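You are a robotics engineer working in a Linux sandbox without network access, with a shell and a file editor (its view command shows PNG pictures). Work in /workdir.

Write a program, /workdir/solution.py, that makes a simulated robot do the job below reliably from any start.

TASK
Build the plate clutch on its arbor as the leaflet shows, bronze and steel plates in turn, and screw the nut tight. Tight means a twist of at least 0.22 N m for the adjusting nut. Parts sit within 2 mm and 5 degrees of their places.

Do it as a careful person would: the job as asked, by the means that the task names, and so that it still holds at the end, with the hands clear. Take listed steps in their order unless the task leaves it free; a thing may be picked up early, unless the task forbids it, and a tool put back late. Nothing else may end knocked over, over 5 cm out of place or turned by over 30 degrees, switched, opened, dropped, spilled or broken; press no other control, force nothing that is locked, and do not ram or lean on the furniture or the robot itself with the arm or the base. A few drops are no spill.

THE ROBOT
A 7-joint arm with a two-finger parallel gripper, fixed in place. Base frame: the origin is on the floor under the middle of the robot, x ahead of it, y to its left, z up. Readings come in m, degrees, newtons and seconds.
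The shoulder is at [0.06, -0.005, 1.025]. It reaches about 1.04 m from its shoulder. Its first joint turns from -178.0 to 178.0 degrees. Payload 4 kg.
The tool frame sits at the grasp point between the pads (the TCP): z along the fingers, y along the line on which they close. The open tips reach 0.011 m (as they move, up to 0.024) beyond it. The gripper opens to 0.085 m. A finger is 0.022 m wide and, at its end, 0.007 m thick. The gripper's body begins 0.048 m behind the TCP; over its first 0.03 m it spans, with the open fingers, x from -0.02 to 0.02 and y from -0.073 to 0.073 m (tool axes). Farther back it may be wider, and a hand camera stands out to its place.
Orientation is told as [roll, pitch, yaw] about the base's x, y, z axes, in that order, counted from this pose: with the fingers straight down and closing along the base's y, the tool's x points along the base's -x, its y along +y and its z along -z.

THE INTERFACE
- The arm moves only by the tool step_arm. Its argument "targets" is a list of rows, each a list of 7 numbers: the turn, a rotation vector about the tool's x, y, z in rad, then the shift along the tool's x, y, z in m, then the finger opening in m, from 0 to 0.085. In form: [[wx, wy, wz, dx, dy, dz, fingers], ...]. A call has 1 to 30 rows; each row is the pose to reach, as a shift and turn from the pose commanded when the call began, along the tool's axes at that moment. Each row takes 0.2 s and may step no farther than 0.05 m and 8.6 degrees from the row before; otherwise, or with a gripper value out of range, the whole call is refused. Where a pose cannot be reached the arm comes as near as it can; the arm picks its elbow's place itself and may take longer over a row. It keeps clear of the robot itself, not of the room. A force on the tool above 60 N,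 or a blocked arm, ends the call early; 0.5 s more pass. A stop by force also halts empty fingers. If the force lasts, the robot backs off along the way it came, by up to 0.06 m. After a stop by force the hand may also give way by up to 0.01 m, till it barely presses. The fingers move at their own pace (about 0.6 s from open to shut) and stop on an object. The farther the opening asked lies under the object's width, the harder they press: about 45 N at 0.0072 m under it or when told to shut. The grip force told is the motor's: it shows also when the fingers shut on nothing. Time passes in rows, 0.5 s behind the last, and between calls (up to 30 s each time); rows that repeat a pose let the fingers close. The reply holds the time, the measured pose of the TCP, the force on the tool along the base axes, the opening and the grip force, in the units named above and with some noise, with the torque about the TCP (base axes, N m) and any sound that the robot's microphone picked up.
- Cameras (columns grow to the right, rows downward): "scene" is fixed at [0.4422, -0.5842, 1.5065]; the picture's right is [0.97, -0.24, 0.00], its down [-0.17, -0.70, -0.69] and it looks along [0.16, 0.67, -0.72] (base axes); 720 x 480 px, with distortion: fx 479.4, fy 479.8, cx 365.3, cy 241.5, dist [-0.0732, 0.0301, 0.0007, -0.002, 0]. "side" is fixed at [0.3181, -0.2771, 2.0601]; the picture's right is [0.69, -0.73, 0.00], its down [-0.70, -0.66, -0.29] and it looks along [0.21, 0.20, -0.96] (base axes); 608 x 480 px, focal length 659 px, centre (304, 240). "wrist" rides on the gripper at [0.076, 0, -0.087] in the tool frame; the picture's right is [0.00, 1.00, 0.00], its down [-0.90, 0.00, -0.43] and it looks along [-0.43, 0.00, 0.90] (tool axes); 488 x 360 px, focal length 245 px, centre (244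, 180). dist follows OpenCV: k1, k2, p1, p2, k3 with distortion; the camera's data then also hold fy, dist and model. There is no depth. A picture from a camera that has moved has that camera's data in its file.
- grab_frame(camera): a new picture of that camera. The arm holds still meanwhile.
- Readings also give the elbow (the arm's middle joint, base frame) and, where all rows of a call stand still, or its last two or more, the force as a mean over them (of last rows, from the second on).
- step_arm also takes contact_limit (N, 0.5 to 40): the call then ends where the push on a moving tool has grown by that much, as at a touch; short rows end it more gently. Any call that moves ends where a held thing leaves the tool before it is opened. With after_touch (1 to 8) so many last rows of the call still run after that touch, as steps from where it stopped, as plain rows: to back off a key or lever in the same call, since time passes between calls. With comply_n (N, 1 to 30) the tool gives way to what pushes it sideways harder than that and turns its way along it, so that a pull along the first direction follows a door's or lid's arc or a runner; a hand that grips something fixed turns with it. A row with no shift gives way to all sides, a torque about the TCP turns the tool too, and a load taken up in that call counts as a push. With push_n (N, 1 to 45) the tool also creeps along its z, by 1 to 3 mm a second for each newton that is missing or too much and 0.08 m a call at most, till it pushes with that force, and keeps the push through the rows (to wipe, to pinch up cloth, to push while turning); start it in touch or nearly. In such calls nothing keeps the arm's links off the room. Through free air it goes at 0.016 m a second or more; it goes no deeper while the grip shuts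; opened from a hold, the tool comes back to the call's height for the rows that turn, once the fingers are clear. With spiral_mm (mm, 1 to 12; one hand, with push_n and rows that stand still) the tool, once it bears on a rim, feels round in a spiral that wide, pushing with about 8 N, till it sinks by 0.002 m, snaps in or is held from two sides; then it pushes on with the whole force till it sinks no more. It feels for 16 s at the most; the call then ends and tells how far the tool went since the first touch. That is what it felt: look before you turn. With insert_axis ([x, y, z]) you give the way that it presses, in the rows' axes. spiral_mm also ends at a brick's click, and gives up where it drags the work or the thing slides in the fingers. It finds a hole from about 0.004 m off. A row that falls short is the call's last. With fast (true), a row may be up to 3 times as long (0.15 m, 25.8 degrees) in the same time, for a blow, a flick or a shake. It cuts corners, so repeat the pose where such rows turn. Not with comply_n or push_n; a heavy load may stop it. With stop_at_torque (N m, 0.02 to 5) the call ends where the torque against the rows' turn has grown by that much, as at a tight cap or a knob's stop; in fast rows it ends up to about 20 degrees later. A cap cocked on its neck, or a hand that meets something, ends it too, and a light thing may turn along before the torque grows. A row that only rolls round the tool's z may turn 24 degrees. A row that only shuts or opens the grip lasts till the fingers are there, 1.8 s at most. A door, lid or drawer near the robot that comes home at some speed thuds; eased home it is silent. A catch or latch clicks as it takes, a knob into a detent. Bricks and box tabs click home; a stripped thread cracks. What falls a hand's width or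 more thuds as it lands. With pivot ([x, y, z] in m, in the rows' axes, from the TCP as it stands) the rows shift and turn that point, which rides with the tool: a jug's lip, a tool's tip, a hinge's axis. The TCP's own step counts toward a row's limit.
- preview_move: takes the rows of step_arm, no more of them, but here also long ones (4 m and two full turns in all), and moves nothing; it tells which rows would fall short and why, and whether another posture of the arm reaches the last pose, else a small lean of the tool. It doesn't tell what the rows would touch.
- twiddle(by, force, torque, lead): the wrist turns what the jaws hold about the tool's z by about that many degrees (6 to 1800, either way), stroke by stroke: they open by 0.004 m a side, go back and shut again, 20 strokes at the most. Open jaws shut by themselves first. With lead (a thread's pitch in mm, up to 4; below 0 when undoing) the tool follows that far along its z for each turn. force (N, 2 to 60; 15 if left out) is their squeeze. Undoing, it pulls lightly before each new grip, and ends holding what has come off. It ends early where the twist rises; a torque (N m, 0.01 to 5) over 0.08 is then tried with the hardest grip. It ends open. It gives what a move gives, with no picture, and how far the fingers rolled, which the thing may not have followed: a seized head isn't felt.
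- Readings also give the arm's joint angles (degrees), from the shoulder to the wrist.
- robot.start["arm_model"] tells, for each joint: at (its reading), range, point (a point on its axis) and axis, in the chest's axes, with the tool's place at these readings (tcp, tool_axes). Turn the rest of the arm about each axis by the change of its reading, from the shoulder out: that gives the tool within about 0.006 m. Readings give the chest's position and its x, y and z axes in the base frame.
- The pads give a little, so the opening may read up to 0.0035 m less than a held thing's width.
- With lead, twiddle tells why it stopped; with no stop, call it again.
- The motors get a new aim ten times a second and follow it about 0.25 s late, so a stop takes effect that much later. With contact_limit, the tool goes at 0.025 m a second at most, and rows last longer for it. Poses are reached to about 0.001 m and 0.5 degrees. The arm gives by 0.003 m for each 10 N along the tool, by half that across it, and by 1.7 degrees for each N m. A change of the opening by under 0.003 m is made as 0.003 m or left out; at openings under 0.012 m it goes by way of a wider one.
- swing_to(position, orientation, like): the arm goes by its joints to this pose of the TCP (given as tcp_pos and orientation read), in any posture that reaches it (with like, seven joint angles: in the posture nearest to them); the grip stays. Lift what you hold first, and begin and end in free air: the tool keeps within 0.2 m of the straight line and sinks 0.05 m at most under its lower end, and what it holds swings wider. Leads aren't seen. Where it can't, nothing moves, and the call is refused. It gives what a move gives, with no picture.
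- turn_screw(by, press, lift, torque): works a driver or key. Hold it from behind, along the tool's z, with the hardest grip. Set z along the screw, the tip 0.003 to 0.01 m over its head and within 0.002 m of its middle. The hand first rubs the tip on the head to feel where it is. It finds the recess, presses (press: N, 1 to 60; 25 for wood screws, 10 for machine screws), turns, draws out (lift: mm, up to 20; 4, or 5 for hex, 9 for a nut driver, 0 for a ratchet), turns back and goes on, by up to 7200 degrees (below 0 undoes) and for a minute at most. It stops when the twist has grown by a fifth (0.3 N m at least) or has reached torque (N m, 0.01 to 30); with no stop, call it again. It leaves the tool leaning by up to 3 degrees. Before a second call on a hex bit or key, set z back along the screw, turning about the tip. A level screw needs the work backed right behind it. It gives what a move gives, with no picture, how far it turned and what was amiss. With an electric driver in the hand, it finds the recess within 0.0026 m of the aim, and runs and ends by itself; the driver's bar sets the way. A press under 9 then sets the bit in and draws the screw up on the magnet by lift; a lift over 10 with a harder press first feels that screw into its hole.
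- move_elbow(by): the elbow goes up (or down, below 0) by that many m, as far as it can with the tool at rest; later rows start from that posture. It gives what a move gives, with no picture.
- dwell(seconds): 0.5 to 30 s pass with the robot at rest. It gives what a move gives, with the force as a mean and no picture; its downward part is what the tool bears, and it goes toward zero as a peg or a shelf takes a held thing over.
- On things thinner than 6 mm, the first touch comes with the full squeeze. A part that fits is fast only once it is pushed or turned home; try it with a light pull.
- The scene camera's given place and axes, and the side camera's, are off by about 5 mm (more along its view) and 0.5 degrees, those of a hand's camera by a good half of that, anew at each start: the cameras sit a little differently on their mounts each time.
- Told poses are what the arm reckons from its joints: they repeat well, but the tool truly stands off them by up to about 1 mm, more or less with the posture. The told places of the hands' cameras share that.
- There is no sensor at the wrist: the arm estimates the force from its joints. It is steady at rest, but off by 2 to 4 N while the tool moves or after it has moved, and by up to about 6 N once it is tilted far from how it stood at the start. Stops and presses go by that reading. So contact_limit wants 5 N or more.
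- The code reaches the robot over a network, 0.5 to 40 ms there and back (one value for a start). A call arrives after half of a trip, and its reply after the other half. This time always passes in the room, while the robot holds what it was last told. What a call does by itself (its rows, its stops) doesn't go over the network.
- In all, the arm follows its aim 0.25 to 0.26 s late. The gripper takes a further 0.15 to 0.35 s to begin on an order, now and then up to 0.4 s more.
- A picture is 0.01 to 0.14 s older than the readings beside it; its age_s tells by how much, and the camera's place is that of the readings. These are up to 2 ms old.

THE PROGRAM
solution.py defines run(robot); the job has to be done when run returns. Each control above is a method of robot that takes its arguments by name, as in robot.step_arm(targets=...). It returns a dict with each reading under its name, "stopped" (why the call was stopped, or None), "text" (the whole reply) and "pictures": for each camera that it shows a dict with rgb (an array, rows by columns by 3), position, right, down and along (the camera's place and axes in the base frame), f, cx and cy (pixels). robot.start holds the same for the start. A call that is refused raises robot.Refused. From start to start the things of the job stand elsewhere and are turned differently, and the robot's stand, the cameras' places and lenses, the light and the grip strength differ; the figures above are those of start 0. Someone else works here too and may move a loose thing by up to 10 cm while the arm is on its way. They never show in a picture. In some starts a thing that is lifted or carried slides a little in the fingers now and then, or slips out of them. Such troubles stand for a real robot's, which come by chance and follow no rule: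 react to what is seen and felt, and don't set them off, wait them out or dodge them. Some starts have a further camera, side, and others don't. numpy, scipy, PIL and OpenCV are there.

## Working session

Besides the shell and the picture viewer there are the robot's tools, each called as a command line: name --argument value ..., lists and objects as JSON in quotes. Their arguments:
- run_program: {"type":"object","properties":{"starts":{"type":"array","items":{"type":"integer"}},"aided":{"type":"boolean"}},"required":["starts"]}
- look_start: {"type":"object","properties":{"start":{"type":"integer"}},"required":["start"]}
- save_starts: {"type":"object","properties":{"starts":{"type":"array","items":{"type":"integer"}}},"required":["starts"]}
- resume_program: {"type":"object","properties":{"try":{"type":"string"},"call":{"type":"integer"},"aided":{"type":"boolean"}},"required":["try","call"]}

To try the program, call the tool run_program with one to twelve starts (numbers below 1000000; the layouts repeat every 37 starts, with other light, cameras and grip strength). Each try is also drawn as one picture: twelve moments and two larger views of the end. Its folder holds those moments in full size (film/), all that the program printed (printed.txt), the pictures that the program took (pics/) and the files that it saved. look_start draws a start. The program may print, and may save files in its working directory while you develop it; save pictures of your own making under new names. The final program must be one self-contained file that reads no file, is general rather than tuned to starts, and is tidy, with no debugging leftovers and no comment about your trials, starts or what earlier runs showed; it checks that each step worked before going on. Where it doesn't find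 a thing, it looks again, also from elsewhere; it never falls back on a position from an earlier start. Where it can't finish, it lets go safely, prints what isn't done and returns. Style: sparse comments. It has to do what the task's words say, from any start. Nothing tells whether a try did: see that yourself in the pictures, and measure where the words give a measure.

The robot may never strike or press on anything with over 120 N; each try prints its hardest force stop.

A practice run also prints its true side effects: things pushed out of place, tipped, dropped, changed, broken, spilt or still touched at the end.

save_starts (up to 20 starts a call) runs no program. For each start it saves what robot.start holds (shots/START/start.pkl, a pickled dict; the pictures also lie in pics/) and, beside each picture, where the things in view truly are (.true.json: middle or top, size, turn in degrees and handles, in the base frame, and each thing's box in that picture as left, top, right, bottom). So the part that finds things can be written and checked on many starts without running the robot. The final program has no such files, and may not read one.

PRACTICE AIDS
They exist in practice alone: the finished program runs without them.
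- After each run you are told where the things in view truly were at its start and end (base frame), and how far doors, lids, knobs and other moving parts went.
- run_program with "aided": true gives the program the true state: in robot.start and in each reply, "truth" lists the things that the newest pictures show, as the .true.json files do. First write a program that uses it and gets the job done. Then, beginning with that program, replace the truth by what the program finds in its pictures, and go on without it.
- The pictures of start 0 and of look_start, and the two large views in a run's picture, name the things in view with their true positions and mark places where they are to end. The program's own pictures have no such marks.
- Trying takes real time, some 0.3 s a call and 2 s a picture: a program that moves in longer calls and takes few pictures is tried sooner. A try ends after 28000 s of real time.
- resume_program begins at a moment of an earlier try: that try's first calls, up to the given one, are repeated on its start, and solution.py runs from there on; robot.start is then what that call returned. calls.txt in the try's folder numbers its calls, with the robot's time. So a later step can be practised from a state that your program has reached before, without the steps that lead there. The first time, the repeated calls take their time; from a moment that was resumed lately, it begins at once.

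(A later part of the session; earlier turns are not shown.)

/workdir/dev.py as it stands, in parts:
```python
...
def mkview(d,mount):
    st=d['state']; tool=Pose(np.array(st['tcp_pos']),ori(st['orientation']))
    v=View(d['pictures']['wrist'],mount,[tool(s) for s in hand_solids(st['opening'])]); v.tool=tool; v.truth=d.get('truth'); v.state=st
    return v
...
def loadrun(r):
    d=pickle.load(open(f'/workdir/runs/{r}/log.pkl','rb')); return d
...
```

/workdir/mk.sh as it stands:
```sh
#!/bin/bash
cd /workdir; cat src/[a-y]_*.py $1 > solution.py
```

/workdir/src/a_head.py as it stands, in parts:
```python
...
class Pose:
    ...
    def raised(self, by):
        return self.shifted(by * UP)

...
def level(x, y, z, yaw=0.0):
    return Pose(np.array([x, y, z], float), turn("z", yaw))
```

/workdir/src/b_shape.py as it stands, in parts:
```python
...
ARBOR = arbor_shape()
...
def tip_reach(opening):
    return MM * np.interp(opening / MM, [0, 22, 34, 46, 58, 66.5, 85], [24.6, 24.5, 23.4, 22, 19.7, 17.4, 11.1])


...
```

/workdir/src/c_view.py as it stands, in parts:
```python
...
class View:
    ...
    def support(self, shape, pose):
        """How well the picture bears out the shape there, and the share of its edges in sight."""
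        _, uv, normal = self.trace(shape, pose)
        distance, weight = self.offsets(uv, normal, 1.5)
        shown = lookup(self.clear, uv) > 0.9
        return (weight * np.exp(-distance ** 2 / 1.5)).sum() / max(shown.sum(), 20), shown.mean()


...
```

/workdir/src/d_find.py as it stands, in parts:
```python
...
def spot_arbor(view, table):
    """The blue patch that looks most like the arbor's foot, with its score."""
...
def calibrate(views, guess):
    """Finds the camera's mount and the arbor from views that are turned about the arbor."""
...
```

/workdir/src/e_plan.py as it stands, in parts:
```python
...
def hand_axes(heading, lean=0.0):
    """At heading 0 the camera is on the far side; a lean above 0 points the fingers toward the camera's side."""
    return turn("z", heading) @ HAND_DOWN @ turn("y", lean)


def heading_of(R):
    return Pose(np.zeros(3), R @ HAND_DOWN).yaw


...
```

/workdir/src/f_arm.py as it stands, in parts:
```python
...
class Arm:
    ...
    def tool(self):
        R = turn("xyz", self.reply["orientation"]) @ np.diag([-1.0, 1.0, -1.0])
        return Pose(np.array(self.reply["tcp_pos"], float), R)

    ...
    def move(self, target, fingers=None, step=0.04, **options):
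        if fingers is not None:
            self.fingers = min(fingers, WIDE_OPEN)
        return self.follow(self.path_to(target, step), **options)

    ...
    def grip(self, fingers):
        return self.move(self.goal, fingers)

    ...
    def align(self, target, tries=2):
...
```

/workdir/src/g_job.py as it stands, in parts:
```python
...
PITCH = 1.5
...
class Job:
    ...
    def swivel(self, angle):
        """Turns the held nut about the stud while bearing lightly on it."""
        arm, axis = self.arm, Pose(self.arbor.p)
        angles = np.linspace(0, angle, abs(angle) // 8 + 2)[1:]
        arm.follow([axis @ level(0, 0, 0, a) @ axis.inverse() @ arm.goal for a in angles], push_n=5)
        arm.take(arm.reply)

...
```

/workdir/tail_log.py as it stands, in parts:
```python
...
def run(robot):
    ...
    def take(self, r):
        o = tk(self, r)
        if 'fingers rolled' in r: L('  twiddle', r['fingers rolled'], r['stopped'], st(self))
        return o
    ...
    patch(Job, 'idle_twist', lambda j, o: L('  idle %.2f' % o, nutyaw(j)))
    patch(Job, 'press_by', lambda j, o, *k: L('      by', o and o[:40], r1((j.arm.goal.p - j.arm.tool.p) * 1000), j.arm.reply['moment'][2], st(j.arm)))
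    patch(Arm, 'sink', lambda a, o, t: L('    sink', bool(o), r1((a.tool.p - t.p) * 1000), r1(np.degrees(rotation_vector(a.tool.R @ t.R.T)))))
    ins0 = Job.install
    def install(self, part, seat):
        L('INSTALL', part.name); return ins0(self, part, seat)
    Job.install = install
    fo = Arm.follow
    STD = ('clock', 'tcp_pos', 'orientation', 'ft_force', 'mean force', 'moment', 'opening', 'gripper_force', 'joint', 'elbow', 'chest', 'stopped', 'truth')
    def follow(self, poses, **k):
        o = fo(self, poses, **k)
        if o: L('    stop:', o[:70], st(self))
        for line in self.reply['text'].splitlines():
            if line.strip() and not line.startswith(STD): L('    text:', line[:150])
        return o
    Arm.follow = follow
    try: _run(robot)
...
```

View /workdir/start0/pics/000_scene.png

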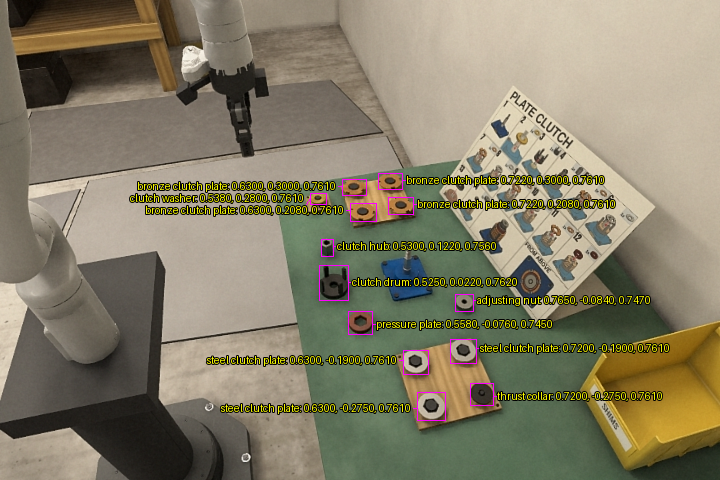

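```bash
cd /workdir && sed -i "s/'stopped', 'truth')/'stopped', 'truth', 'stops so far')/" tail_log.py && ls runs/034_start33 runs/034_start33/film | head -40; for r in runs/030_start2[4589] runs/034_start3[139]; do grep -m1 survey $r/log.txt | cut -c1-70; done
cat > t1.py <<'E'
exec(open('dev.py').read())
for r in ['030_start24','030_start25','030_start28','030_start29','034_start31','034_start33','034_start39']:
    d=loadrun(r); print(r)
    for i in (-3,-1):
        T=d['pics'][i]['truth']
        print('  ',[(t['name'].split()[-2][:3]+t['name'].split()[-1][:2],t['yaw']) for t in T])
d=loadrun('038_start48'); m=np.zeros(6)
V=[mkview(p,m) for p in d['pics']]
s,g=spot_arbor(V[0],.74); print(s,g.p)
s,g2=spot_arbor(V[1],g.p[2]); print(s,g2.p)
s,g3=spot_arbor(V[1],.74); print(s,g3.p)
for g in (g2,g3):
    m[:]=0; a=calibrate(V[2:6],g); print(a.p*1000,m*1000)
    a=calibrate(V[2:6],level(*a.p[:2],.7393,a.yaw)); print(a.p*1000,m*1000,[v.support(ARBOR,a)[0] for v in V[2:6]])
    m[:]=0; a=calibrate(V[2:6],level(*a.p[:2],.7393,a.yaw)); print(a.p*1000,m*1000,[v.support(ARBOR,a)[0] for v in V[2:6]])
E
python3 t1.py; python3 - <<'E'
import json,glob
f=glob.glob('/workdir/shots/0/pics/*scene.true.json')[0]
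print(open(f).read()[:1500])
E
```

```text
runs/034_start33:
calls.txt
film
film.png
log.pkl
log.txt
pics
printed.txt
solution.py

runs/034_start33/film:
00_0s.png
01_39s.png
02_61s.png
03_96s.png
04_136s.png
05_193s.png
06_239s.png
07_329s.png
08_453s.png
09_678s.png
10_710s.png
11_747s.png
survey 12 0.7390000000000001 [675.5, -39.7, 739.0] 0.0 [('was', 0.93),
survey 12 0.7399000000000001 [674.4, -139.8, 739.9] -0.2 [('ste', 0.92
survey 12 0.7405 [674.8, 60.1, 740.5] -0.5 [('was', 0.93), ('ste', 0.9
survey 12 0.7387 [725.4, 61.0, 738.7] 0.0 [('ste', 0.9), ('was', 0.89)
survey 12 0.7395 [624.8, -139.9, 739.5] 0.1 [('ste', 0.92), ('was', 0.
survey 12 0.7411000000000001 [725.9, -90.8, 741.1] -0.3 [('ste', 0.93)
survey 12 0.7391000000000001 [624.0, -41.2, 739.1] -0.1 [('ste', 0.93)
030_start24
   [('cluwa', -89.0), ('cludr', 0.0), ('cluhu', -151.0), ('clupl', -90.0), ('clupl', -90.0), ('clupl', -90.0), ('clupl', -30.0), ('clupl', -90.0), ('clupl', -30.0), ('clupl', 0.0), ('prepl', -31.0), ('thrco', -89.0), ('adjnu', 35.0), ('clule', -91.0)]
   [('cluwa', -92.0), ('cludr', -4.0), ('cluhu', -155.0), ('clupl', -95.0), ('clupl', -95.0), ('clupl', -95.0), ('clupl', -35.0), ('clupl', -95.0), ('clupl', -36.0), ('clupl', -5.0), ('prepl', -38.0), ('thrco', -116.0), ('adjnu', -79.0), ('clule', -91.0)]
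030_start25
   [('cluwa', -91.0), ('cludr', -91.0), ('cluhu', 29.0), ('clupl', -91.0), ('clupl', -91.0), ('clupl', -91.0), ('clupl', -31.0), ('clupl', -91.0), ('clupl', 30.0), ('clupl', 0.0), ('prepl', -151.0), ('thrco', -75.0), ('adjnu', 30.0), ('clule', -76.0), ('flabu', -90.0), ('geash', -90.0)]
   [('cluwa', -92.0), ('cludr', -93.0), ('cluhu', 25.0), ('clupl', -94.0), ('clupl', -94.0), ('clupl', -94.0), ('clupl', -34.0), ('clupl', -95.0), ('clupl', 25.0), ('clupl', -4.0), ('prepl', -159.0), ('thrco', -131.0), ('adjnu', -131.0), ('clule', -76.0)]
030_start28
   [('cluwa', -91.0), ('cludr', 90.0), ('cluhu', -150.0), ('clupl', -90.0), ('clupl', -90.0), ('clupl', -90.0), ('clupl', -30.0), ('clupl', -90.0), ('clupl', -30.0), ('clupl', 0.0), ('prepl', 150.0), ('thrco', -90.0), ('adjnu', 133.0), ('clule', -91.0), ('geash', -90.0), ('flabu', -90.0)]
   [('cluwa', -94.0), ('cludr', 84.0), ('cluhu', -155.0), ('clupl', -97.0), ('clupl', -97.0), ('clupl', -96.0), ('clupl', -37.0), ('clupl', -97.0), ('clupl', -38.0), ('clupl', -7.0), ('prepl', 141.0), ('thrco', -86.0), ('adjnu', 26.0), ('clule', -91.0)]
030_start29
   [('cluwa', -91.0), ('cludr', 90.0), ('cluhu', 150.0), ('clupl', -90.0), ('clupl', -90.0), ('clupl', -90.0), ('clupl', -31.0), ('clupl', -90.0), ('clupl', 30.0), ('clupl', 0.0), ('prepl', -150.0), ('thrco', -90.0), ('adjnu', -157.0), ('flabu', -90.0), ('geasp', -90.0), ('clule', -94.0)]
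   [('cluwa', -94.0), ('cludr', 86.0), ('cluhu', 145.0), ('clupl', -95.0), ('clupl', -95.0), ('clupl', -94.0), ('clupl', -36.0), ('clupl', -96.0), ('clupl', 24.0), ('clupl', -5.0), ('prepl', -159.0), ('thrco', -144.0), ('adjnu', 56.0), ('clule', -94.0)]
034_start31
   [('cluwa', -92.0), ('cludr', -2.0), ('cluhu', 92.0), ('clupl', -92.0), ('clupl', -87.0), ('clupl', -92.0), ('clupl', -27.0), ('clupl', -91.0), ('clupl', -26.0), ('clupl', -2.0), ('prepl', -150.0), ('thrco', -89.0), ('adjnu', 92.0), ('clule', -88.0)]
   [('cluwa', -93.0), ('cludr', -3.0), ('cluhu', 91.0), ('clupl', -93.0), ('clupl', -88.0), ('clupl', -93.0), ('clupl', -29.0), ('clupl', -94.0), ('clupl', -29.0), ('clupl', -3.0), ('prepl', -153.0), ('thrco', -172.0), ('adjnu', -32.0), ('clule', -88.0)]
034_start33
   [('cluwa', -90.0), ('cludr', 0.0), ('cluhu', 150.0), ('clupl', -90.0), ('clupl', -90.0), ('clupl', -90.0), ('clupl', -31.0), ('clupl', -90.0), ('clupl', 28.0), ('clupl', -90.0), ('prepl', -90.0), ('thrco', -75.0), ('adjnu', -164.0), ('clule', -86.0), ('flabu', -90.0), ('geash', -90.0)]
   [('cluwa', -94.0), ('cludr', -7.0), ('cluhu', 144.0), ('clupl', -98.0), ('clupl', -97.0), ('clupl', -97.0), ('clupl', -39.0), ('clupl', -98.0), ('clupl', 21.0), ('clupl', -97.0), ('prepl', -99.0), ('thrco', 113.0), ('adjnu', 33.0), ('clule', -86.0)]
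034_start39
   [('cluwa', -90.0), ('cludr', -90.0), ('cluhu', -31.0), ('clupl', -91.0), ('clupl', -91.0), ('clupl', -90.0), ('clupl', -30.0), ('clupl', -91.0), ('clupl', -31.0), ('clupl', 0.0), ('prepl', -31.0), ('thrco', -90.0), ('adjnu', 128.0), ('flabu', -90.0), ('geasp', -90.0), ('clule', -100.0)]
   [('cluwa', -94.0), ('cludr', -96.0), ('cluhu', -35.0), ('clupl', -97.0), ('clupl', -98.0), ('clupl', -97.0), ('clupl', -37.0), ('clupl', -98.0), ('clupl', -38.0), ('clupl', -7.0), ('prepl', -39.0), ('thrco', 143.0), ('adjnu', -33.0), ('clule', -100.0)]
0.6053123215249412 [ 0.68 -0.09  0.76]
0.6214385694106156 [ 0.68 -0.09  0.75]
0.62536686819935 [ 0.68 -0.09  0.75]
[676.7  -89.93 754.42] [ 1.23  3.12  0.02  1.68 -1.45  1.82]
[676.74 -89.88 739.3 ] [ 1.24 -3.46 13.63  1.25 -1.5   2.31] [np.float64(0.647965675776571), np.float64(0.5910207455912121), np.float64(0.6214954504374914), np.float64(0.6431409301922792)]
[676.74 -89.88 739.3 ] [ 1.35 -3.43 13.59  1.36 -2.    2.31] [np.float64(0.6485264668363179), np.float64(0.5933499845303651), np.float64(0.621109609758647), np.float64(0.6411167848584349)]
[676.71 -89.92 753.74] [ 1.23  2.83  0.64  1.66 -1.42  1.82]
[676.74 -89.88 739.3 ] [ 1.25 -3.46 13.63  1.26 -1.54  2.33] [np.float64(0.6479810504235111), np.float64(0.5904735701338288), np.float64(0.6212461403235537), np.float64(0.6428586335987471)]
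[676.74 -89.88 739.3 ] [ 1.35 -3.43 13.59  1.36 -2.    2.3 ] [np.float64(0.6486376609895351), np.float64(0.5932757908732986), np.float64(0.6212591542782142), np.float64(0.6410951958000416)]
{"time_s": 0.0, "things": [{"name": "clutch washer", "centre": [0.538, 0.28, 0.761], "size": [0.038, 0.038, 0.004], "yaw": -90.0, "tilt": 0, "foot_top_z": [0.759, 0.763], "box": [310, 193, 326, 204]}, {"name": "clutch drum", "centre": [0.525, 0.022, 0.762], "size": [0.058, 0.058, 0.045], "yaw": -113.0, "tilt": 0, "foot_top_z": [0.74, 0.785], "box": [319, 265, 348, 300]}, {"name": "clutch hub", "centre": [0.53, 0.122, 0.756], "size": [0.022, 0.025, 0.032], "yaw": -15.0, "tilt": 0, "foot_top_z": [0.74, 0.772], "box": [321, 239, 333, 256]}, {"name": "bronze clutch plate", "centre": [0.63, 0.3, 0.761], "size": [0.058, 0.058, 0.004], "yaw": -90.0, "tilt": 0, "foot_top_z": [0.759, 0.763], "box": [342, 179, 366, 195]}, {"name": "steel clutch plate", "centre": [0.63, -0.19, 0.761], "size": [0.046, 0.046, 0.004], "yaw": -73.0, "tilt": 0, "foot_top_z": [0.759, 0.763], "box": [403, 350, 428, 374]}, {"name": "bronze clutch plate", "centre": [0.63, 0.208, 0.761], "size": [0.058, 0.058, 0.004], "yaw": -68.0, "tilt": 0, "foot_top_z": [0.759, 0.763], "box": [350, 203, 376, 221]}, {"name": "steel clutch plate", "centre": [0.63, -0.275, 0.761], "size": [0.046, 0.046, 0.004], "yaw": -39.0, "tilt": 0, "foot_top_z": [0.759, 0.763], "box": [417, 392, 445, 420]}, {"name": "bronze clutch plate", "centre": [0.722, 0.3, 0.761], "size": [0.058, 0.058, 0.004], "yaw": -46.0, "tilt": 0, "foot_top_z": [0.759, 0.763], "box": [378, 173, 402, 189]}, {"name": "steel clutch plate", "centre": [0.72, -0.19, 0.761
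```

```bash
cd /workdir && cat > t1.py <<'E'
exec(open('dev.py').read())
M=[]
for r in sorted(glob.glob('runs/03[048]_*')):
    d=loadrun(r[5:])
    if d['mount'] is not None: M.append(d['mount']*1000); print(r[5:],M[-1],d['arbor'][0]*1000)
print(np.std(M,0),np.mean(M,0))
d=loadrun('038_start48'); print([(t['name'],t['foot_top_z']) for t in d['pics'][0]['truth']][:5])
E
python3 t1.py; grep -n "INSTALL adj" -A14 runs/034_start33/log.txt | cut -c1-150; grep -n "twiddle\|press h\|idle" runs/034_start33/log.txt | cut -c1-150; grep -n "twiddle" runs/034_start33/calls.txt | cut -c1-150; awk 'NR%1==0' runs/034_start33/calls.txt | grep -n "push_n" | cut -c1-100
```

```text
030_start22 [-0.32  1.13 -2.59  5.34 -6.56 -3.01] [625.01  10.38 739.4 ]
030_start24 [ 0.69  1.04  2.77  6.17 -8.4  -3.97] [675.51 -39.74 739.  ]
030_start25 [-0.3  -0.53  1.26 -1.32 -5.03 -1.73] [ 674.35 -139.83  739.9 ]
030_start26 [ 1.21 -1.42  0.88 -1.38  0.44  1.06] [625.69 -38.99 739.4 ]
030_start27 [ 0.77  0.29  3.77  7.36 -2.09 -0.72] [674.56  60.51 739.9 ]
030_start28 [ 1.2  -0.52  0.08 -0.54 -2.54 -0.25] [674.84  60.07 740.5 ]
030_start29 [ 2.28 -4.51  3.    1.08 -4.31 -1.6 ] [725.36  61.   738.7 ]
030_start30 [ 1.    1.64  6.83 -2.69 -3.88 -2.77] [624.44   8.6  738.5 ]
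034_start31 [-1.76  1.67  0.04 -5.25 -2.28  0.25] [ 624.79 -139.95  739.5 ]
034_start32 [-2.41  1.44  6.14  0.21 -2.1  -2.09] [576.   -39.88 739.4 ]
034_start33 [-0.16 -0.01 -0.62  0.38 -2.57 -0.16] [725.87 -90.8  741.1 ]
034_start34 [ 0.74 -0.86  0.15  0.46 -2.92 -0.02] [624.81 -39.25 739.8 ]
034_start35 [ 1.15  3.15  3.45 -6.8   3.06  1.37] [574.54 -90.35 739.6 ]
034_start36 [-0.85  1.4  -1.56  5.33 -3.11 -2.32] [624.22 -91.27 738.9 ]
034_start37 [ 3.58  1.52 -2.74 -6.9   1.34  0.87] [675.15   9.26 739.4 ]
034_start38 [-0.68  1.53 -1.31 -0.46 -1.67 -0.52] [725.23  58.5  739.3 ]
034_start39 [-0.92  0.6  -1.66 -3.04 -8.59 -2.22] [623.99 -41.22 739.1 ]
034_start40 [ 1.39 -0.39 -0.49  2.96 -1.18 -1.64] [626.08 -89.53 740.6 ]
034_start41 [-0.08 -0.92 -0.52 -8.22  0.49  0.97] [674.76  10.16 739.8 ]
034_start42 [ 0.51  0.18 -3.54  0.29 -2.78 -1.19] [574.53  60.44 739.4 ]
038_start43 [ 2.56 -2.8  -3.03  4.08 -5.51 -2.27] [724.87 -91.15 739.5 ]
038_start44 [ 1.62  1.88  2.07  2.55 -5.54 -1.28] [624.89  59.98 739.3 ]
038_start45 [-1.31 -1.49 -0.4   0.56 -1.61 -0.57] [ 725.59 -139.96  738.1 ]
038_start46 [ 1.51  1.86 -0.91  8.33 -4.13 -3.53] [676.31 -40.55 739.2 ]
038_start47 [-0.09  0.23 -0.57  3.54  2.69  2.17] [ 573.69 -139.84  739.3 ]
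[1.36 1.64 2.64 4.33 2.93 1.57] [ 0.45  0.24  0.42  0.48 -2.75 -1.01]
[('clutch washer', [0.759, 0.763]), ('clutch drum', [0.74, 0.785]), ('clutch hub', [0.74, 0.772]), ('bronze clutch plate', [0.759, 0.763]), ('steel clutch plate', [0.759, 0.763])]
81:INSTALL adjusting nut
82-adjusting nut #58 score 0.86 grip 42.2 t481 p[664.5, -222.5, 866.8] h-0 l0 F[1.9, 0.2, -0.7] o34.0
83-  grip #59 score 0.74  moved [-0.4, 0.2, -0.0] [-0.0, -0.0, 0.0] err [0.2, -0.1, 1.0] yaw 0.0 tilt 0.3/1
84-    sink False [0.2, -0.4, -0.2] [-0.1, -0.3, -0.1]
85-    stop: stopped in row 4: the force on the tool changed by as much as was aske t487 p[725.9, -90.4, 855.7] h-0 l0 F[0.7, -0.3, -1.1] o34.0
86-      by swivel None t492 p[726.9, -91.2, 849.3] h149 l0 F[0.3, 0.6, 4.8] o33.6
87-      by swivel None t502 p[726.5, -90.2, 847.8] h-160 l0 F[1.8, 0.3, 5.1] o33.6
88-    stop: stopped in row 12: the force on the tool changed by as much as was ask t505 p[726.5, -90.2, 847.8] h-160 l0 F[2.2, -0.2, -0.1] o33.6
89-  twiddle 900.0 None t579 p[725.6, -90.6, 845.1] h180 l1 F[-0.4, -0.9, -1.3] o50.8
90-  twiddle 727.0 the twist at the wrist rose to the torque asked for t665 p[724.8, -90.5, 845.2] h-8 l1 F[0.2, -2.4, -2.2] o50.4
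91-  inspect #60 (0.7, [-0.2, 0.6, 0.0], -0.3, 'err [0.7, -0.2, 1.6] yaw 0.0 tilt 0.0/0')
92-  idle -0.05 [33.0]
93-    sink False [-0.2, 0.1, 0.2] [-0.2, 0.2, 0.2]
94-    stop: stopped in row 3: the force on the tool changed by as much as was aske t683 p[725.7, -91.0, 861.1] h20 l0 F[-0.5, -0.9, -0.1] o20.4
95-      by None [-2.6, 2.9, -21.5] -0.1 t686 p[727.7, -94.5, 860.6] h20 l1 F[-7.3, -1.5, 24.4] o21.2
89:  twiddle 900.0 None t579 p[725.6, -90.6, 845.1] h180 l1 F[-0.4, -0.9, -1.3] o50.8
90:  twiddle 727.0 the twist at the wrist rose to the torque asked for t665 p[724.8, -90.5, 845.2] h-8 l1 F[0.2, -2.4, -2.2] o50.4
92:  idle -0.05 [33.0]
104:  press h 80.4 twist 0.07x1 yaw [33.0] t693 p[729.2, -92.4, 875.3] h8 l2 F[-0.2, -1.1, -3.5] o19.2
118:  press h 80.5 twist 0.21x5 yaw [33.0] t710 p[728.0, -92.9, 876.4] h-3 l2 F[1.5, 0.0, -2.1] o19.2
132:  press h 80.6 twist 0.18x5 yaw [33.0] t728 p[728.7, -92.7, 875.4] h-3 l2 F[0.5, -1.5, -2.4] o19.2
147:  press h 80.6 twist 0.20x6 yaw [33.0] t746 p[728.7, -93.1, 875.3] h-8 l2 F[0.6, 1.4, -2.9] o19.2
444:444 579.3 s twiddle
449:449 665.1 s twiddle
```

```bash
cd /workdir && sed -n 440,452p runs/034_start33/calls.txt; cat > ex1.py <<'E'

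def run(robot):
    job = Job(robot); arm = job.arm
    arbor = level(.72587, -.0908, .7411, -.3)
    def yaws(tag):
        T = robot.grab_frame(camera='scene')['truth']
        T = sorted([t for t in T if np.hypot(t['centre'][0] - arbor.p[0], t['centre'][1] - arbor.p[1]) < .01], key=lambda t: t['centre'][2])
        print(tag, [t['yaw'] for t in T], T[-1]['centre'][2], arm.reply['moment'][2])
    arm.fingers = arm.reply['opening']
    z = arm.tool.p[2]
    yaws('begin')
    arm.align(Pose(np.r_[arbor.p[:2], z], hand_axes(0)))
    for by in [360, 120] + [40] * 10:
        r = arm.take(robot.twiddle(by=by, force=15, torque=.38, lead=PITCH)); arm.fingers = r['opening']
        yaws('%s %s' % (by, r['stopped']))
        if r['stopped']: break
    arm.move(arm.goal.raised(.03))
    grasp = Pose(arbor.raised(.068 + tip_reach(.046)).p, hand_axes(0))
    arm.align(grasp.raised(.03)); arm.grip(.056); print(arm.move(grasp, step=.005, contact_limit=9)); arm.grip(0.)
    print(arm.reply['opening']); yaws('gripped')
    for k in range(5):
        arm.move(arm.goal @ level(0, 0, 0, -3)); yaws('back %d' % heading_of(arm.tool.R))
    arm.grip(.056); arm.move(arm.goal.raised(.04)); yaws('end')
E
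./mk.sh ex1.py
```

```text
440 510.2 s step_arm
441 511.1 s step_arm
442 511.8 s step_arm
443 512.5 s step_arm
444 579.3 s twiddle
445 583.8 s step_arm
446 585.1 s step_arm
447 585.8 s step_arm
448 586.5 s step_arm
449 665.1 s twiddle
450 665.8 s step_arm
451 666.8 s step_arm
452 666.8 s grab_frame
```

resume_program --try "034_start33" --call 444 --aided true

```text
start 33: the program ran to its end; ended at 734 s after 43 calls; force stops 0; side effects: none; picture: runs/039_start33/film.png
truly, at the start (base frame, m): clutch washer middle [0.588, 0.18, 0.761], turned -90.0 degrees; clutch drum middle [0.644, 0.003, 0.762], turned 36.0 degrees; clutch hub middle [0.593, 0.085, 0.756], turned 124.0 degrees; bronze clutch plate middle [0.68, 0.2, 0.761], turned -90.0 degrees; steel clutch plate middle [0.68, -0.29, 0.761], turned -73.0 degrees; bronze clutch plate middle [0.68, 0.108, 0.761], turned -68.0 degrees; steel clutch plate middle [0.68, -0.375, 0.761], turned -39.0 degrees; bronze clutch plate middle [0.772, 0.2, 0.761], turned -46.0 degrees; steel clutch plate middle [0.77, -0.29, 0.761], turned -5.0 degrees; bronze clutch plate middle [0.772, 0.108, 0.761], turned -24.0 degrees; pressure plate middle [0.598, -0.112, 0.745], turned -119.0 degrees; thrust collar middle [0.77, -0.375, 0.761], turned -90.0 degrees; adjusting nut middle [0.664, -0.221, 0.747], turned -164.0 degrees
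truly, at the end (base frame, m): clutch washer middle [0.725, -0.09, 0.764], turned -86.0 degrees; clutch drum middle [0.725, -0.09, 0.788], turned 2.0 degrees; clutch hub middle [0.725, -0.09, 0.794], turned 152.0 degrees; bronze clutch plate middle [0.725, -0.09, 0.788], turned -89.0 degrees; steel clutch plate middle [0.725, -0.09, 0.784], turned -89.0 degrees; bronze clutch plate middle [0.725, -0.091, 0.78], turned -89.0 degrees; steel clutch plate middle [0.725, -0.09, 0.792], turned -30.0 degrees; bronze clutch plate middle [0.725, -0.09, 0.804], turned -89.0 degrees; steel clutch plate middle [0.725, -0.09, 0.8], turned 28.0 degrees; bronze clutch plate middle [0.725, -0.09, 0.796], turned -89.0 degrees; pressure plate middle [0.725, -0.09, 0.811], turned -91.0 degrees; thrust collar middle [0.726, -0.09, 0.818], turned -44.0 degrees; adjusting nut middle [0.725, -0.09, 0.828], turned 74.0 degrees; clutch leaflet middle [0.946, -0.001, 0.873], turned -86.0 degrees
begin [-92.0, -94.0, -94.0, -4.0, -94.0, -35.0, 145.0, -94.0, 23.0, -95.0, -99.0, -45.0, 71.0] 0.831 0.01
360 None [-93.0, -95.0, -95.0, -5.0, -96.0, -37.0, 145.0, -95.0, 22.0, -96.0, -99.0, 61.0, 71.0] 0.829 -0.07
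120 None [-93.0, -96.0, -96.0, -5.0, -96.0, -37.0, 145.0, -96.0, 21.0, -97.0, -99.0, -50.0, -49.0] 0.829 -0.01
40 None [-93.0, -95.0, -96.0, -5.0, -96.0, -37.0, 145.0, -96.0, 22.0, -96.0, -98.0, -50.0, -88.0] 0.829 0.01
40 None [-93.0, -95.0, -96.0, -5.0, -96.0, -37.0, 145.0, -96.0, 22.0, -96.0, -98.0, -50.0, -128.0] 0.829 -0.13
40 None [-93.0, -95.0, -96.0, -5.0, -96.0, -37.0, 145.0, -96.0, 21.0, -97.0, -98.0, -51.0, -168.0] 0.828 -0.03
40 None [-93.0, -95.0, -96.0, -5.0, -96.0, -37.0, 145.0, -96.0, 21.0, -97.0, -98.0, -51.0, 152.0] 0.828 0.0
40 None [-93.0, -95.0, -96.0, -5.0, -96.0, -37.0, 145.0, -96.0, 21.0, -97.0, -98.0, -51.0, 112.0] 0.828 -0.2
40 None [-93.0, -96.0, -96.0, -5.0, -96.0, -37.0, 145.0, -96.0, 21.0, -97.0, -99.0, -51.0, 79.0] 0.828 -0.17
40 the twist at the wrist rose to the torque asked for [-93.0, -96.0, -96.0, -5.0, -96.0, -37.0, 145.0, -96.0, 21.0, -97.0, -99.0, -51.0, 67.0] 0.828 -0.1
None
0.0452
gripped [-93.0, -96.0, -96.0, -5.0, -96.0, -37.0, 145.0, -96.0, 21.0, -97.0, -99.0, -51.0, 67.0] 0.828 -0.08
back 1 [-93.0, -95.0, -96.0, -5.0, -96.0, -37.0, 145.0, -96.0, 21.0, -97.0, -98.0, -51.0, 67.0] 0.828 -0.7
back 4 [-93.0, -95.0, -96.0, -5.0, -96.0, -37.0, 145.0, -96.0, 22.0, -96.0, -98.0, -51.0, 67.0] 0.828 -1.0
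back 7 [-92.0, -94.0, -94.0, -4.0, -95.0, -36.0, 146.0, -95.0, 23.0, -95.0, -97.0, -50.0, 68.0] 0.828 -1.0
back 10 [-89.0, -92.0, -92.0, -1.0, -92.0, -33.0, 149.0, -92.0, 26.0, -92.0, -94.0, -47.0, 71.0] 0.828 -0.96
back 13 [-86.0, -89.0, -89.0, 2.0, -89.0, -30.0, 152.0, -89.0, 28.0, -90.0, -91.0, -44.0, 74.0] 0.828 -1.02
end [-86.0, -89.0, -89.0, 2.0, -89.0, -30.0, 152.0, -89.0, 28.0, -89.0, -91.0, -44.0, 74.0] 0.828 -0.01
```

```bash
cd /workdir && for r in runs/03[04]_start*; do echo $r $(grep -A30 "INSTALL adj" $r/log.txt | grep -m1 "^adjusting" | sed 's/.*grip \([0-9.]*\).*/\1/') $(grep -B1 -A4 -m1 "by swivel" $r/log.txt | sed 's/.*p\[[^]]*, \([0-9.]*\)\] h.*F\[.*, \([-0-9.]*\)\].*/\1(\2)/' | tr '\n' ' ' | cut -c1-90); done
```

```text
runs/030_start22 35.1 855.5(1.5) 850.8(5.0) 849.5(2.5) 849.5(0.6) 846.8(1.0) 844.7(0.9)
runs/030_start24 25.7 854.2(-0.1) 847.9(3.3) 846.5(3.8) 846.5(-1.9) 843.4(-2.0) 843.2(-0.2)
runs/030_start25 42.0 854.6(-0.3) 849.6(3.5) 848.4(4.6) 848.4(0.6) 844.9(1.0) 844.7(2.1)
runs/030_start26 41.2 854.9(-0.1) 850.7(2.9) 849.1(5.6) 849.1(-0.6) 845.3(0.0) 843.5(1.6)
runs/030_start27 26.5 855.1(1.4) 850.2(4.2) 848.6(2.8) 848.6(0.5) 846.9(-0.2) 844.7(0.6)
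runs/030_start28 30.8 856.1(-1.0) 847.0(2.6) 845.6(2.7) 845.6(-1.1) 844.8(-1.9) 843.8(-1.4)
runs/030_start29 23.8 854.7(1.3) 846.4(2.2) 844.9(5.0) 844.9(-0.6) 842.5(0.5) 843.3(-0.4)
runs/030_start30 25.1 854.1(2.5) 849.7(5.2) 848.9(1.6) 848.9(0.4) 848.3(1.4) 847.1(-0.2)
runs/034_start31 22.4 853.8(0.7) 848.5(1.9) 846.8(5.5) 846.8(2.2) 844.4(0.8) 843.9(0.6)
runs/034_start32 30.8 855.2(0.4) 850.1(4.7) 848.3(3.4) 848.3(0.7) 845.8(2.2) 843.8(1.3)
runs/034_start33 42.2 855.7(-1.1) 849.3(4.8) 847.8(5.1) 847.8(-0.1) 845.1(-1.3) 845.2(-2.2)
runs/034_start34 39.0 855.0(0.7) 849.6(1.5) 848.3(2.4) 848.3(0.5) 845.5(0.7) 844.0(-0.4)
runs/034_start35 43.1 854.4(0.2) 849.3(3.3) 848.1(3.5) 848.1(-1.1) 846.9(0.1) 845.0(-0.6)
runs/034_start36 21.3 854.3(1.7) 847.9(2.8) 845.7(4.7) 845.7(1.4) 843.3(-0.7) 843.2(-2.1)
runs/034_start37 28.2 854.5(2.1) 849.8(4.1) 848.4(3.9) 848.4(0.8) 845.3(0.6) 843.8(0.4)
runs/034_start38 20.7 854.4(2.3) 848.5(4.0) 847.0(3.3) 847.0(0.8) 843.9(-0.8) 843.7(0.9)
runs/034_start39 43.0 853.7(-1.6) 847.5(3.2) 845.9(4.1) 845.9(-0.9) 843.8(-2.0) 843.8(-2.5)
runs/034_start40 21.9 855.8(0.5) 849.7(2.6) 847.7(3.4) 847.7(-1.6) 844.7(0.1) 844.8(0.4)
runs/034_start41 28.5
runs/034_start42 42.5 855.3(-0.3) 849.1(4.1) 847.7(3.2) 847.7(-0.7) 845.1(-0.1) 844.1(0.2)
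```

```bash
cd /workdir && sed -n 430,440p runs/034_start33/calls.txt; cat > ex1.py <<'E'

def run(robot):
    job = Job(robot); arm = job.arm
    job.arbor = arbor = level(.72587, -.0908, .7411, -.3)
    def yaws(tag):
        T = robot.grab_frame(camera='scene')['truth']
        T = sorted([t for t in T if np.hypot(t['centre'][0] - arbor.p[0], t['centre'][1] - arbor.p[1]) < .01], key=lambda t: t['centre'][2])
        print(tag, [t['yaw'] for t in T[-3:]], T[-1]['foot_top_z'], T[-1]['tilt'], arm.reply['moment'][2], arm.reply['ft_force'], arm.reply['tcp_pos'], arm.reply['opening'], round(heading_of(arm.tool.R)))
    arm.fingers = 0.0
    yaws('begin')
    for k in range(5):
        job.swivel(30); yaws('back')
    for k in range(3):
        job.swivel(-103); yaws('fwd')
E
./mk.sh ex1.py
```

```text
430 485.1 s step_arm
431 485.8 s step_arm
432 487.2 s step_arm
433 491.5 s step_arm
434 492.2 s step_arm
435 496.5 s step_arm
436 500.8 s step_arm
437 501.9 s step_arm
438 505.0 s step_arm
439 506.1 s step_arm
440 510.2 s step_arm
```

resume_program --try "034_start33" --call 432 --aided true

```text
start 33: the program ran to its end; ended at 504 s after 17 calls; force stops 0; side effects: clutch nut is still touched; picture: runs/040_start33/film.png
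truly, at the start (base frame, m): clutch washer middle [0.588, 0.18, 0.761], turned -90.0 degrees; clutch drum middle [0.644, 0.003, 0.762], turned 36.0 degrees; clutch hub middle [0.593, 0.085, 0.756], turned 124.0 degrees; bronze clutch plate middle [0.68, 0.2, 0.761], turned -90.0 degrees; steel clutch plate middle [0.68, -0.29, 0.761], turned -73.0 degrees; bronze clutch plate middle [0.68, 0.108, 0.761], turned -68.0 degrees; steel clutch plate middle [0.68, -0.375, 0.761], turned -39.0 degrees; bronze clutch plate middle [0.772, 0.2, 0.761], turned -46.0 degrees; steel clutch plate middle [0.77, -0.29, 0.761], turned -5.0 degrees; bronze clutch plate middle [0.772, 0.108, 0.761], turned -24.0 degrees; pressure plate middle [0.598, -0.112, 0.745], turned -119.0 degrees; thrust collar middle [0.77, -0.375, 0.761], turned -90.0 degrees; adjusting nut middle [0.664, -0.221, 0.747], turned -164.0 degrees
truly, at the end (base frame, m): clutch washer middle [0.725, -0.09, 0.764], turned -90.0 degrees; clutch drum middle [0.725, -0.09, 0.788], turned 0.0 degrees; clutch hub middle [0.725, -0.09, 0.794], turned 150.0 degrees; bronze clutch plate middle [0.726, -0.09, 0.788], turned -90.0 degrees; steel clutch plate middle [0.725, -0.091, 0.784], turned -90.0 degrees; bronze clutch plate middle [0.725, -0.091, 0.78], turned -90.0 degrees; steel clutch plate middle [0.725, -0.091, 0.792], turned -31.0 degrees; bronze clutch plate middle [0.726, -0.09, 0.804], turned -90.0 degrees; steel clutch plate middle [0.725, -0.09, 0.8], turned 28.0 degrees; bronze clutch plate middle [0.725, -0.09, 0.796], turned -90.0 degrees; pressure plate middle [0.726, -0.09, 0.811], turned -90.0 degrees; thrust collar middle [0.725, -0.09, 0.819], turned -75.0 degrees; adjusting nut middle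 [0.725, -0.09, 0.835], turned -110.0 degrees; clutch leaflet middle [0.946, -0.001, 0.873], turned -86.0 degrees
begin [-90.0, -75.0, -165.0] [0.828, 0.843] 0 -0.03 [0.7, -0.3, -1.1] [0.7262, -0.0904, 0.8559] 0.034 0
back [-90.0, -75.0, -162.0] [0.828, 0.843] 0 -0.5 [2.1, 2.8, 2.0] [0.7272, -0.0893, 0.8543] 0.0336 29
back [-90.0, -75.0, -162.0] [0.828, 0.843] 0 -0.53 [0.7, 2.4, 3.7] [0.7265, -0.0886, 0.8531] 0.0336 60
back [-90.0, -75.0, -162.0] [0.828, 0.843] 0 -0.44 [0.5, 1.8, 3.8] [0.7253, -0.09, 0.8522] 0.0336 90
back [-90.0, -75.0, -162.0] [0.828, 0.843] 0 -0.61 [2.2, -0.3, 2.7] [0.7255, -0.0906, 0.8508] 0.0336 119
back [-90.0, -75.0, -162.0] [0.828, 0.843] 0 -0.42 [0.5, 1.0, 2.8] [0.7247, -0.0897, 0.8497] 0.0336 149
fwd [-90.0, -75.0, 96.0] [0.828, 0.843] 0 -0.07 [-3.4, 0.4, 3.1] [0.7258, -0.0899, 0.8489] 0.0336 47
fwd [-90.0, -75.0, -7.0] [0.828, 0.843] 0 -0.09 [-3.7, 1.5, 3.6] [0.7257, -0.0912, 0.8483] 0.0336 -56
fwd [-90.0, -75.0, -110.0] [0.827, 0.842] 0 0.11 [-6.9, 2.0, 3.5] [0.7244, -0.0908, 0.8479] 0.0336 -159
```

```bash
cd /workdir && ls runs | awk -F_ '{print $1}' | uniq -c | tr '\n' ' '; for r in runs/02[0-9]_start*; do if [ -f $r/solution.py ] && grep -q "def start_nut" $r/solution.py; then echo $r $(sed -n '/def start_nut/,/return True/p' $r/solution.py | md5sum | cut -c1-6) $(grep -c "START FAILED" $r/log.txt); fi; done; r=$(grep -l "def start_nut" runs/02*/solution.py | head -1); sed -n '/def start_nut/,/def idle/p' $r | head -50
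```

```text
      1 003       1 004       1 005       1 006       1 007       1 008       1 009       6 010       1 011       1 012       1 013       1 014       1 015       1 016       1 017       1 018       6 019       3 020      10 021       3 022       1 023       1 024      10 025       1 026       1 027       1 028       1 029       8 030       1 031       1 032       1 033      12 034       1 035       1 036       1 037       6 038       1 039       1 040 runs/020_start0 2d499a 0
runs/020_start12 2d499a 0
runs/020_start4 2d499a 0
runs/021_start1 8fd077 0
runs/021_start10 8fd077 0
runs/021_start11 8fd077 0
runs/021_start2 8fd077 0
runs/021_start3 8fd077 0
runs/021_start5 8fd077 0
runs/021_start6 8fd077 0
runs/021_start7 8fd077 0
runs/021_start8 8fd077 0
runs/021_start9 8fd077 0
runs/022_start11 8fd077
runs/022_start6 8fd077
runs/022_start9 8fd077
runs/023_start7 101f08 0
runs/024_start7 101f08 0
runs/025_start13 101f08 0
runs/025_start14 101f08 0
runs/025_start15 101f08 0
runs/025_start16 101f08 0
runs/025_start17 101f08 0
runs/025_start18 101f08 0
runs/025_start19 101f08 0
runs/025_start20 101f08 0
runs/025_start21 101f08 0
runs/025_start22 101f08 0
runs/026_start22 101f08
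runs/027_start22 101f08
runs/028_start22 101f08
runs/029_start22 101f08
    def start_nut(self, hold):
        """Sets the nut on the stud and turns it onto the thread. Returns whether it met the stud."""
        arm = self.arm
        arm.align(self.seating(hold, STUD_TOP + 4 * MM))
        if not arm.feel_down(0.01, 8) or not arm.holds(NUT):
            return False
        self.grip_height = arm.tool.p[2] - self.height_of(hold)
        self.twiddle(720)
        self.run_down()
        return True

    def twiddle(self, by):
        arm = self.arm
        stop = arm.take(self.robot.twiddle(by=by, force=15, torque=TURNING_TORQUE, lead=PITCH * np.sign(by)))["stopped"]
        arm.fingers = arm.reply["opening"]
        return stop

    def run_down(self):
        arm = self.arm
        for _ in range(6):
            arm.align(Pose(np.r_[self.arbor.p[:2], arm.tool.p[2]], hand_axes(heading_of(arm.goal.R))), tries=2)
            if self.twiddle(1800):
                return

    def press_and_turn(self):
        """Presses the fingertips on the nut and turns, which gives more twist than a weak grip can.

        Returns the height of the nut and the twist that it bore.
        """
        arm = self.arm
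        above = Pose(self.arbor.raised(0.135).p, hand_axes(30))
        arm.move(above, 0.02)
        arm.align(above, tries=1)
        rest, rest_twist = arm.force, arm.reply["moment"][2]
        if not arm.feel_down(0.022, 8):
            return np.inf, 0.0
        height = lowest_tip(arm.tool, 0.02) - NUT.height - self.table
        for _ in range(6):
            excess = arm.force - rest - PRESS * UP
            if abs(excess).max() < 3 or arm.move(arm.goal.shifted(0.5 * MM * excess), step=4 * MM, pressing=True):
                break
        twists = []
        while len(twists) < 5 and not arm.reply["stopped"]:
            drift = np.r_[1.5 * (self.arbor.p - arm.tool.p)[:2], 0.4 * MM * (arm.force[2] - rest[2] - PRESS)]
            arm.move(Pose(arm.goal.p + drift, arm.goal.R @ turn("z", 6)), step=3 * MM, pressing=True)
            twists.append(arm.reply["moment"][2] - rest_twist)
        for _ in range(3):
            if not arm.move(Pose(np.r_[arm.tool.p[:2], above.p[2]], arm.tool.R), step=8 * MM):
                break
        return height, np.mean(twists[1:] or [0.0])grep: runs/022_start11/log.txt: No such file or directory
grep: runs/022_start6/log.txt: No such file or directory
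grep: runs/022_start9/log.txt: No such file or directory
grep: runs/026_start22/log.txt: No such file or directory
grep: runs/027_start22/log.txt: No such file or directory
grep: runs/028_start22/log.txt: No such file or directory
grep: runs/029_start22/log.txt: No such file or directory
```

```bash
cd /workdir && grep -A12 "INSTALL adj" runs/025_start22/log.txt | cut -c1-170; for r in 026 027 028 029; do echo == $r; head -c 1500 runs/${r}_start22/printed.txt; done; tail -32 runs/029_start22/solution.py
```

```text
INSTALL adjusting nut
adjusting nut #48 score 0.85 grip 34.8 t426 p[541.6, -116.7, 867.4] h-0 l0 F[-0.5, 0.3, -0.5] o33.9
  grip #49 score 0.68  moved [0.4, -0.1, -0.0] [0.0, -0.0, -0.0] err [0.1, 0.9, -1.0] yaw 0.0 tilt 0.2/0
    sink False [0.2, 0.5, 1.0] [0.0, 0.0, -0.2]
    stop: stopped in row 3: the force on the tool changed by as much as was aske t432 p[624.6, 10.1, 855.3] h-0 l0 F[0.3, 0.8, -3.0] o33.9
  twiddle 190.0 the grip shut on nothing t455 p[626.0, 25.6, 867.9] h-10 l3 F[-0.5, 1.9, 0.5] o11.9
  twiddle 0.0 the grip shut on nothing t459 p[624.5, 9.6, 868.9] h-10 l0 F[0.0, 0.0, 1.4] o0.0
  EXAMINE #52 None
  inspect #52 None
survey 59 0.7393000000000001 [624.9, 10.3, 739.3] -0.3 [('thr', 0.49), ('adj', 0.49), ('thr', 0.49)]
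  EXAMINE #60 None
survey 67 0.7393000000000001 [624.9, 10.3, 739.3] -0.3 [('thr', 0.48)]
survey 73 0.7393000000000001 [624.9, 10.3, 739.3] -0.3 [('adj', 0.47), ('adj', 0.46)]
== 026
start 431.9 [624.5   9.9 854.9] [0.1, 0.0, 179.8] [0.3, 0.8, -3.0] 0.0339 -0.6 stopped in row 3: the force on the tool changed by as much as was asked; the commanded pose now lies on the row's line, as far along as the tool got ["joints allow a turn about the tool's z of: [210.0, -210.0]"]
    [([0.625, 0.01, 0.836], -169.0, 0)]
tw 440.9 [625.   10.8 856.1] [0.3, 0.0, -0.2] [-1.1, -1.6, 2.2] 0.0508 -155.4 None ['fingers rolled: 180.0', 'strokes: 2']
    [([0.625, 0.01, 0.836], 9.0, 0)]
tw 466.1 [624.7   9.7 856.1] [-0.2, -0.1, -0.4] [0.6, -0.3, 1.1] 0.0508 -156.0 None ['fingers rolled: 180.0', 'strokes: 3']
    [([0.625, 0.01, 0.835], -171.0, 0)]
tw 491.3 [624.6   9.8 855.6] [0.1, 0.1, -0.3] [-0.9, 1.2, 0.9] 0.0508 -156.1 None ['fingers rolled: 180.0', 'strokes: 3']
    [([0.625, 0.01, 0.834], 9.0, 0)]
== 027
clock: 455.0
tcp_pos: [0.623, 0.0102, 0.8576]
orientation: [-0.7, -0.2, 169.4]
ft_force: [-1.2, 0.1, 3.4]
mean force: [-1.19, 0.08, 3.33]
moment: [-0.28, -0.16, 0.12]
opening: 0.0
gripper_force: 26.8
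joint angles: [1.9, 44.0, 2.5, 76.6, -2.9, 59.4, -9.1]
elbow: [0.353, 0.0041, 1.327]
chest position: [0.0001, 0.0001, 1.0248]
chest axes: [[1.0, 0.0, 0.0], [0.0, 1.0, 0.0], [0.0, 0.0, 1.0]]
fingers rolled: 190.0
strokes: 2
stopped: the grip shut on nothing
== 028
start [624.5   9.9 854.9] 0 0.1 [0.3, 0.8, -3.0] [-0.15, -0.17, 0.07] 0.0339 stopped in row 3: the force on the tool changed by as much as was asked; the commanded pose now lies on the row's line, as far along as the tool got [([0.625, 0.01, 0.836], -169.0, 0)] []
turn [624.2  10.1 856.6] -38 0.5 [-0.1, 1.4, 0.0] [-0.16, 0.0, 0.02] 0.0339 None [([0.625, 0.01, 0.837], 152.0, 2)] []
turn [624.5  10.6 856.3] -76 0.1 [-0.2, 1.3, -0.7] [-0.17, -0.03, 0.11] 0.0339 None [([0.625, 0.01, 0.837], 114.0, 2)] []
turn [624.9  11.  856.8] -115 0.1 [1.1, 1.5, -0.6] [-0.12, -0.27, 0.15] 0.0336 None [([0.625, 0.01, 0.837], 76.0, 1)] []
turn [625.5  10.2 856.8] -152 0.4 [2.7, -0.8, 0.1] [-0.02, -0.28, -0.01] 0.0336 None [([0.625, 0.01, 0.837], 38.0, 1)] []
turn [625.6   9.7 855.6] 170 0.5 [6.4, 0.5, 0.7] [-0.4, 0.1, 0.12] 0.0336 None [([0.625, 0.01, 0.836], 0.0, 0)] []
open [625.6   9.7 855.6] 170 0.5 [0.2, 1.2, 1.6] [-0.26, 0.21, 0.11] 0.042 None [([0.625, 0.01, 0.836], 0.0, 0)] []
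back [623.9  10.8 856.1] -130 0.2 [-0.3, 0.6, 0.4] [-0.07, -0.08, 0.08] 0.042 None [([0.625, 0.01, 0.836], 0.0, 0)] []
back [624.3  11.3 855.9] -70 0.3 [-0.7, -0.7, 0.0] [0.03, -0.27, -0.1] 0.042 None [([0.625, 0.01, 0.836], 0.0, 0)] []
back [624.8  10.8 855.6] -10 0.4 [-0.8, 0.7, -1.0] [-0.22, -0.23, 0.03] 0.042 None [([0.625, 0.01, 0.836], 0.0, 0)] []
back [624.1   9.8 855.6] 50 0.3 [-0.7, -0.3, 0.3] [-0.09, 0.01, 0.11] 0.042 None [([0.625, 0.01, 0.836], 0.0, 0)] []
back [623.7  10.3 855.9] 110 0.3 [-1.0, 0.1, 0.== 029
start 431.9 [624.5   9.9 854.9] -0.6 0.1 [0.3, 0.8, -3.0] [-0.15, -0.17, 0.07] 0.0339 stopped in row 3: the force on the tool changed by as much as was asked; the commanded pose now lies on the row's line, as far along as the tool got [([0.625, 0.01, 0.836], -169.0, 0)]
sw 434.8 [624.6   9.9 854.9] 76.7 0.3 [-1.2, -0.9, 4.5] [-0.22, -0.2, 0.2] 0.0339 None [([0.625, 0.01, 0.836], -79.0, 0)]
sw 438.2 [625.1  10.3 855.1] 171.1 0.1 [-2.2, -0.9, 4.7] [-0.16, -0.21, 0.11] 0.0339 None [([0.625, 0.01, 0.836], 30.0, 0)]
sw 440.9 [624.9   9.7 854.9] 100.2 0.1 [-0.8, -0.2, 4.6] [-0.31, -0.02, 0.28] 0.0339 None [([0.625, 0.01, 0.836], -52.0, 0)]
sw 444.1 [624.5   9.9 854.5] 14.8 0.2 [-1.9, -0.4, 3.4] [-0.06, -0.15, 0.06] 0.0339 None [([0.625, 0.01, 0.835], -152.0, 0)]
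sw 447.4 [624.8  10.4 853.7] -74.7 0.1 [1.7, -0.2, 3.8] [-0.16, -0.25, 0.16] 0.0339 None [([0.625, 0.01, 0.835], 103.0, 0)]
sw 450.8 [625.1  10.  853.3] -170.8 0.1 [2.9, -1.2, 3.1] [0.14, -0.12, 0.21] 0.0339 None [([0.625, 0.01, 0.834], -7.0, 0)]
clock: 450.8
tcp_pos: [0.6251, 0.01, 0.8533]
orientation: [-0.1, 0.0, -17.8]
ft_force: [2.9, -1.2, 3.1]
moment: [0.14, -0.12, 0.21]
opening: 0.0339
gripper_force: 35.2
joint angles: [25.7, 51.7, 49.4, 77.5, -39.7, 68.6, -170.8]
elbow: [0.3639, 0.138, 1.2819]
joints allow a turn about the tool's z of: [10.0, -360.0]
chest position: [0.0001, 0.0001, 1.0248]
chest axes: [[1.0, 0.0, 0.0], [0.0, 1.0, 0.0], [0.0, 0.0, 1.0]]
stopped in row 9: the force on the tool changed by as much as wa    def clear_off(self):
        self.let_go()
        self.arm.move(self.arm.goal.raised(0.05), WIDE_OPEN)


def run(robot):
    job = Job(robot)
    try:
        job.build()
        print("The clutch is built and its nut is tight.")
    except (Trouble, robot.Refused) as trouble:
        print(f"Stopped: {trouble}. Not done: {', '.join(part.name for part, _ in STACK[job.done:])}.")
    job.clear_off()

def run(robot):
    job = Job(robot); arm = job.arm; arm.fingers = 0
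    job.arbor = level(0.6247, 0.0100, 0.74)
    def nut(tag):
        r = robot.grab_frame(camera='wrist'); a = arm.reply
        print(tag, a['clock'], np.round(arm.tool.p*1000,1), a['joint angles'][-1], round(arm.tool.tilt,1), a['ft_force'], a['moment'], a['opening'], a['stopped'], [(t['centre'], t['yaw'], t['tilt']) for t in r['truth'] if t['name']=='adjusting nut'])
    def swivel(roll):
        angle = roll - arm.reply["joint angles"][-1]
        axis, start = Pose(job.arbor.p), arm.goal
        poses = [axis @ level(0, 0, 0, a) @ axis.inverse() @ start for a in np.linspace(0, angle, int(abs(angle) / 8) + 2)[1:]]
        arm.follow(poses, push_n=5)
        arm.take(arm.reply)
    nut('start')
    for r in (90, 185, 90, 0, -90, -185):
        swivel(r); nut('sw')
    print(arm.reply['text'])
    print(arm.move(arm.goal.raised(8*MM), step=MM, contact_limit=10)); nut('pull')
    arm.grip(.05); nut('open')
```

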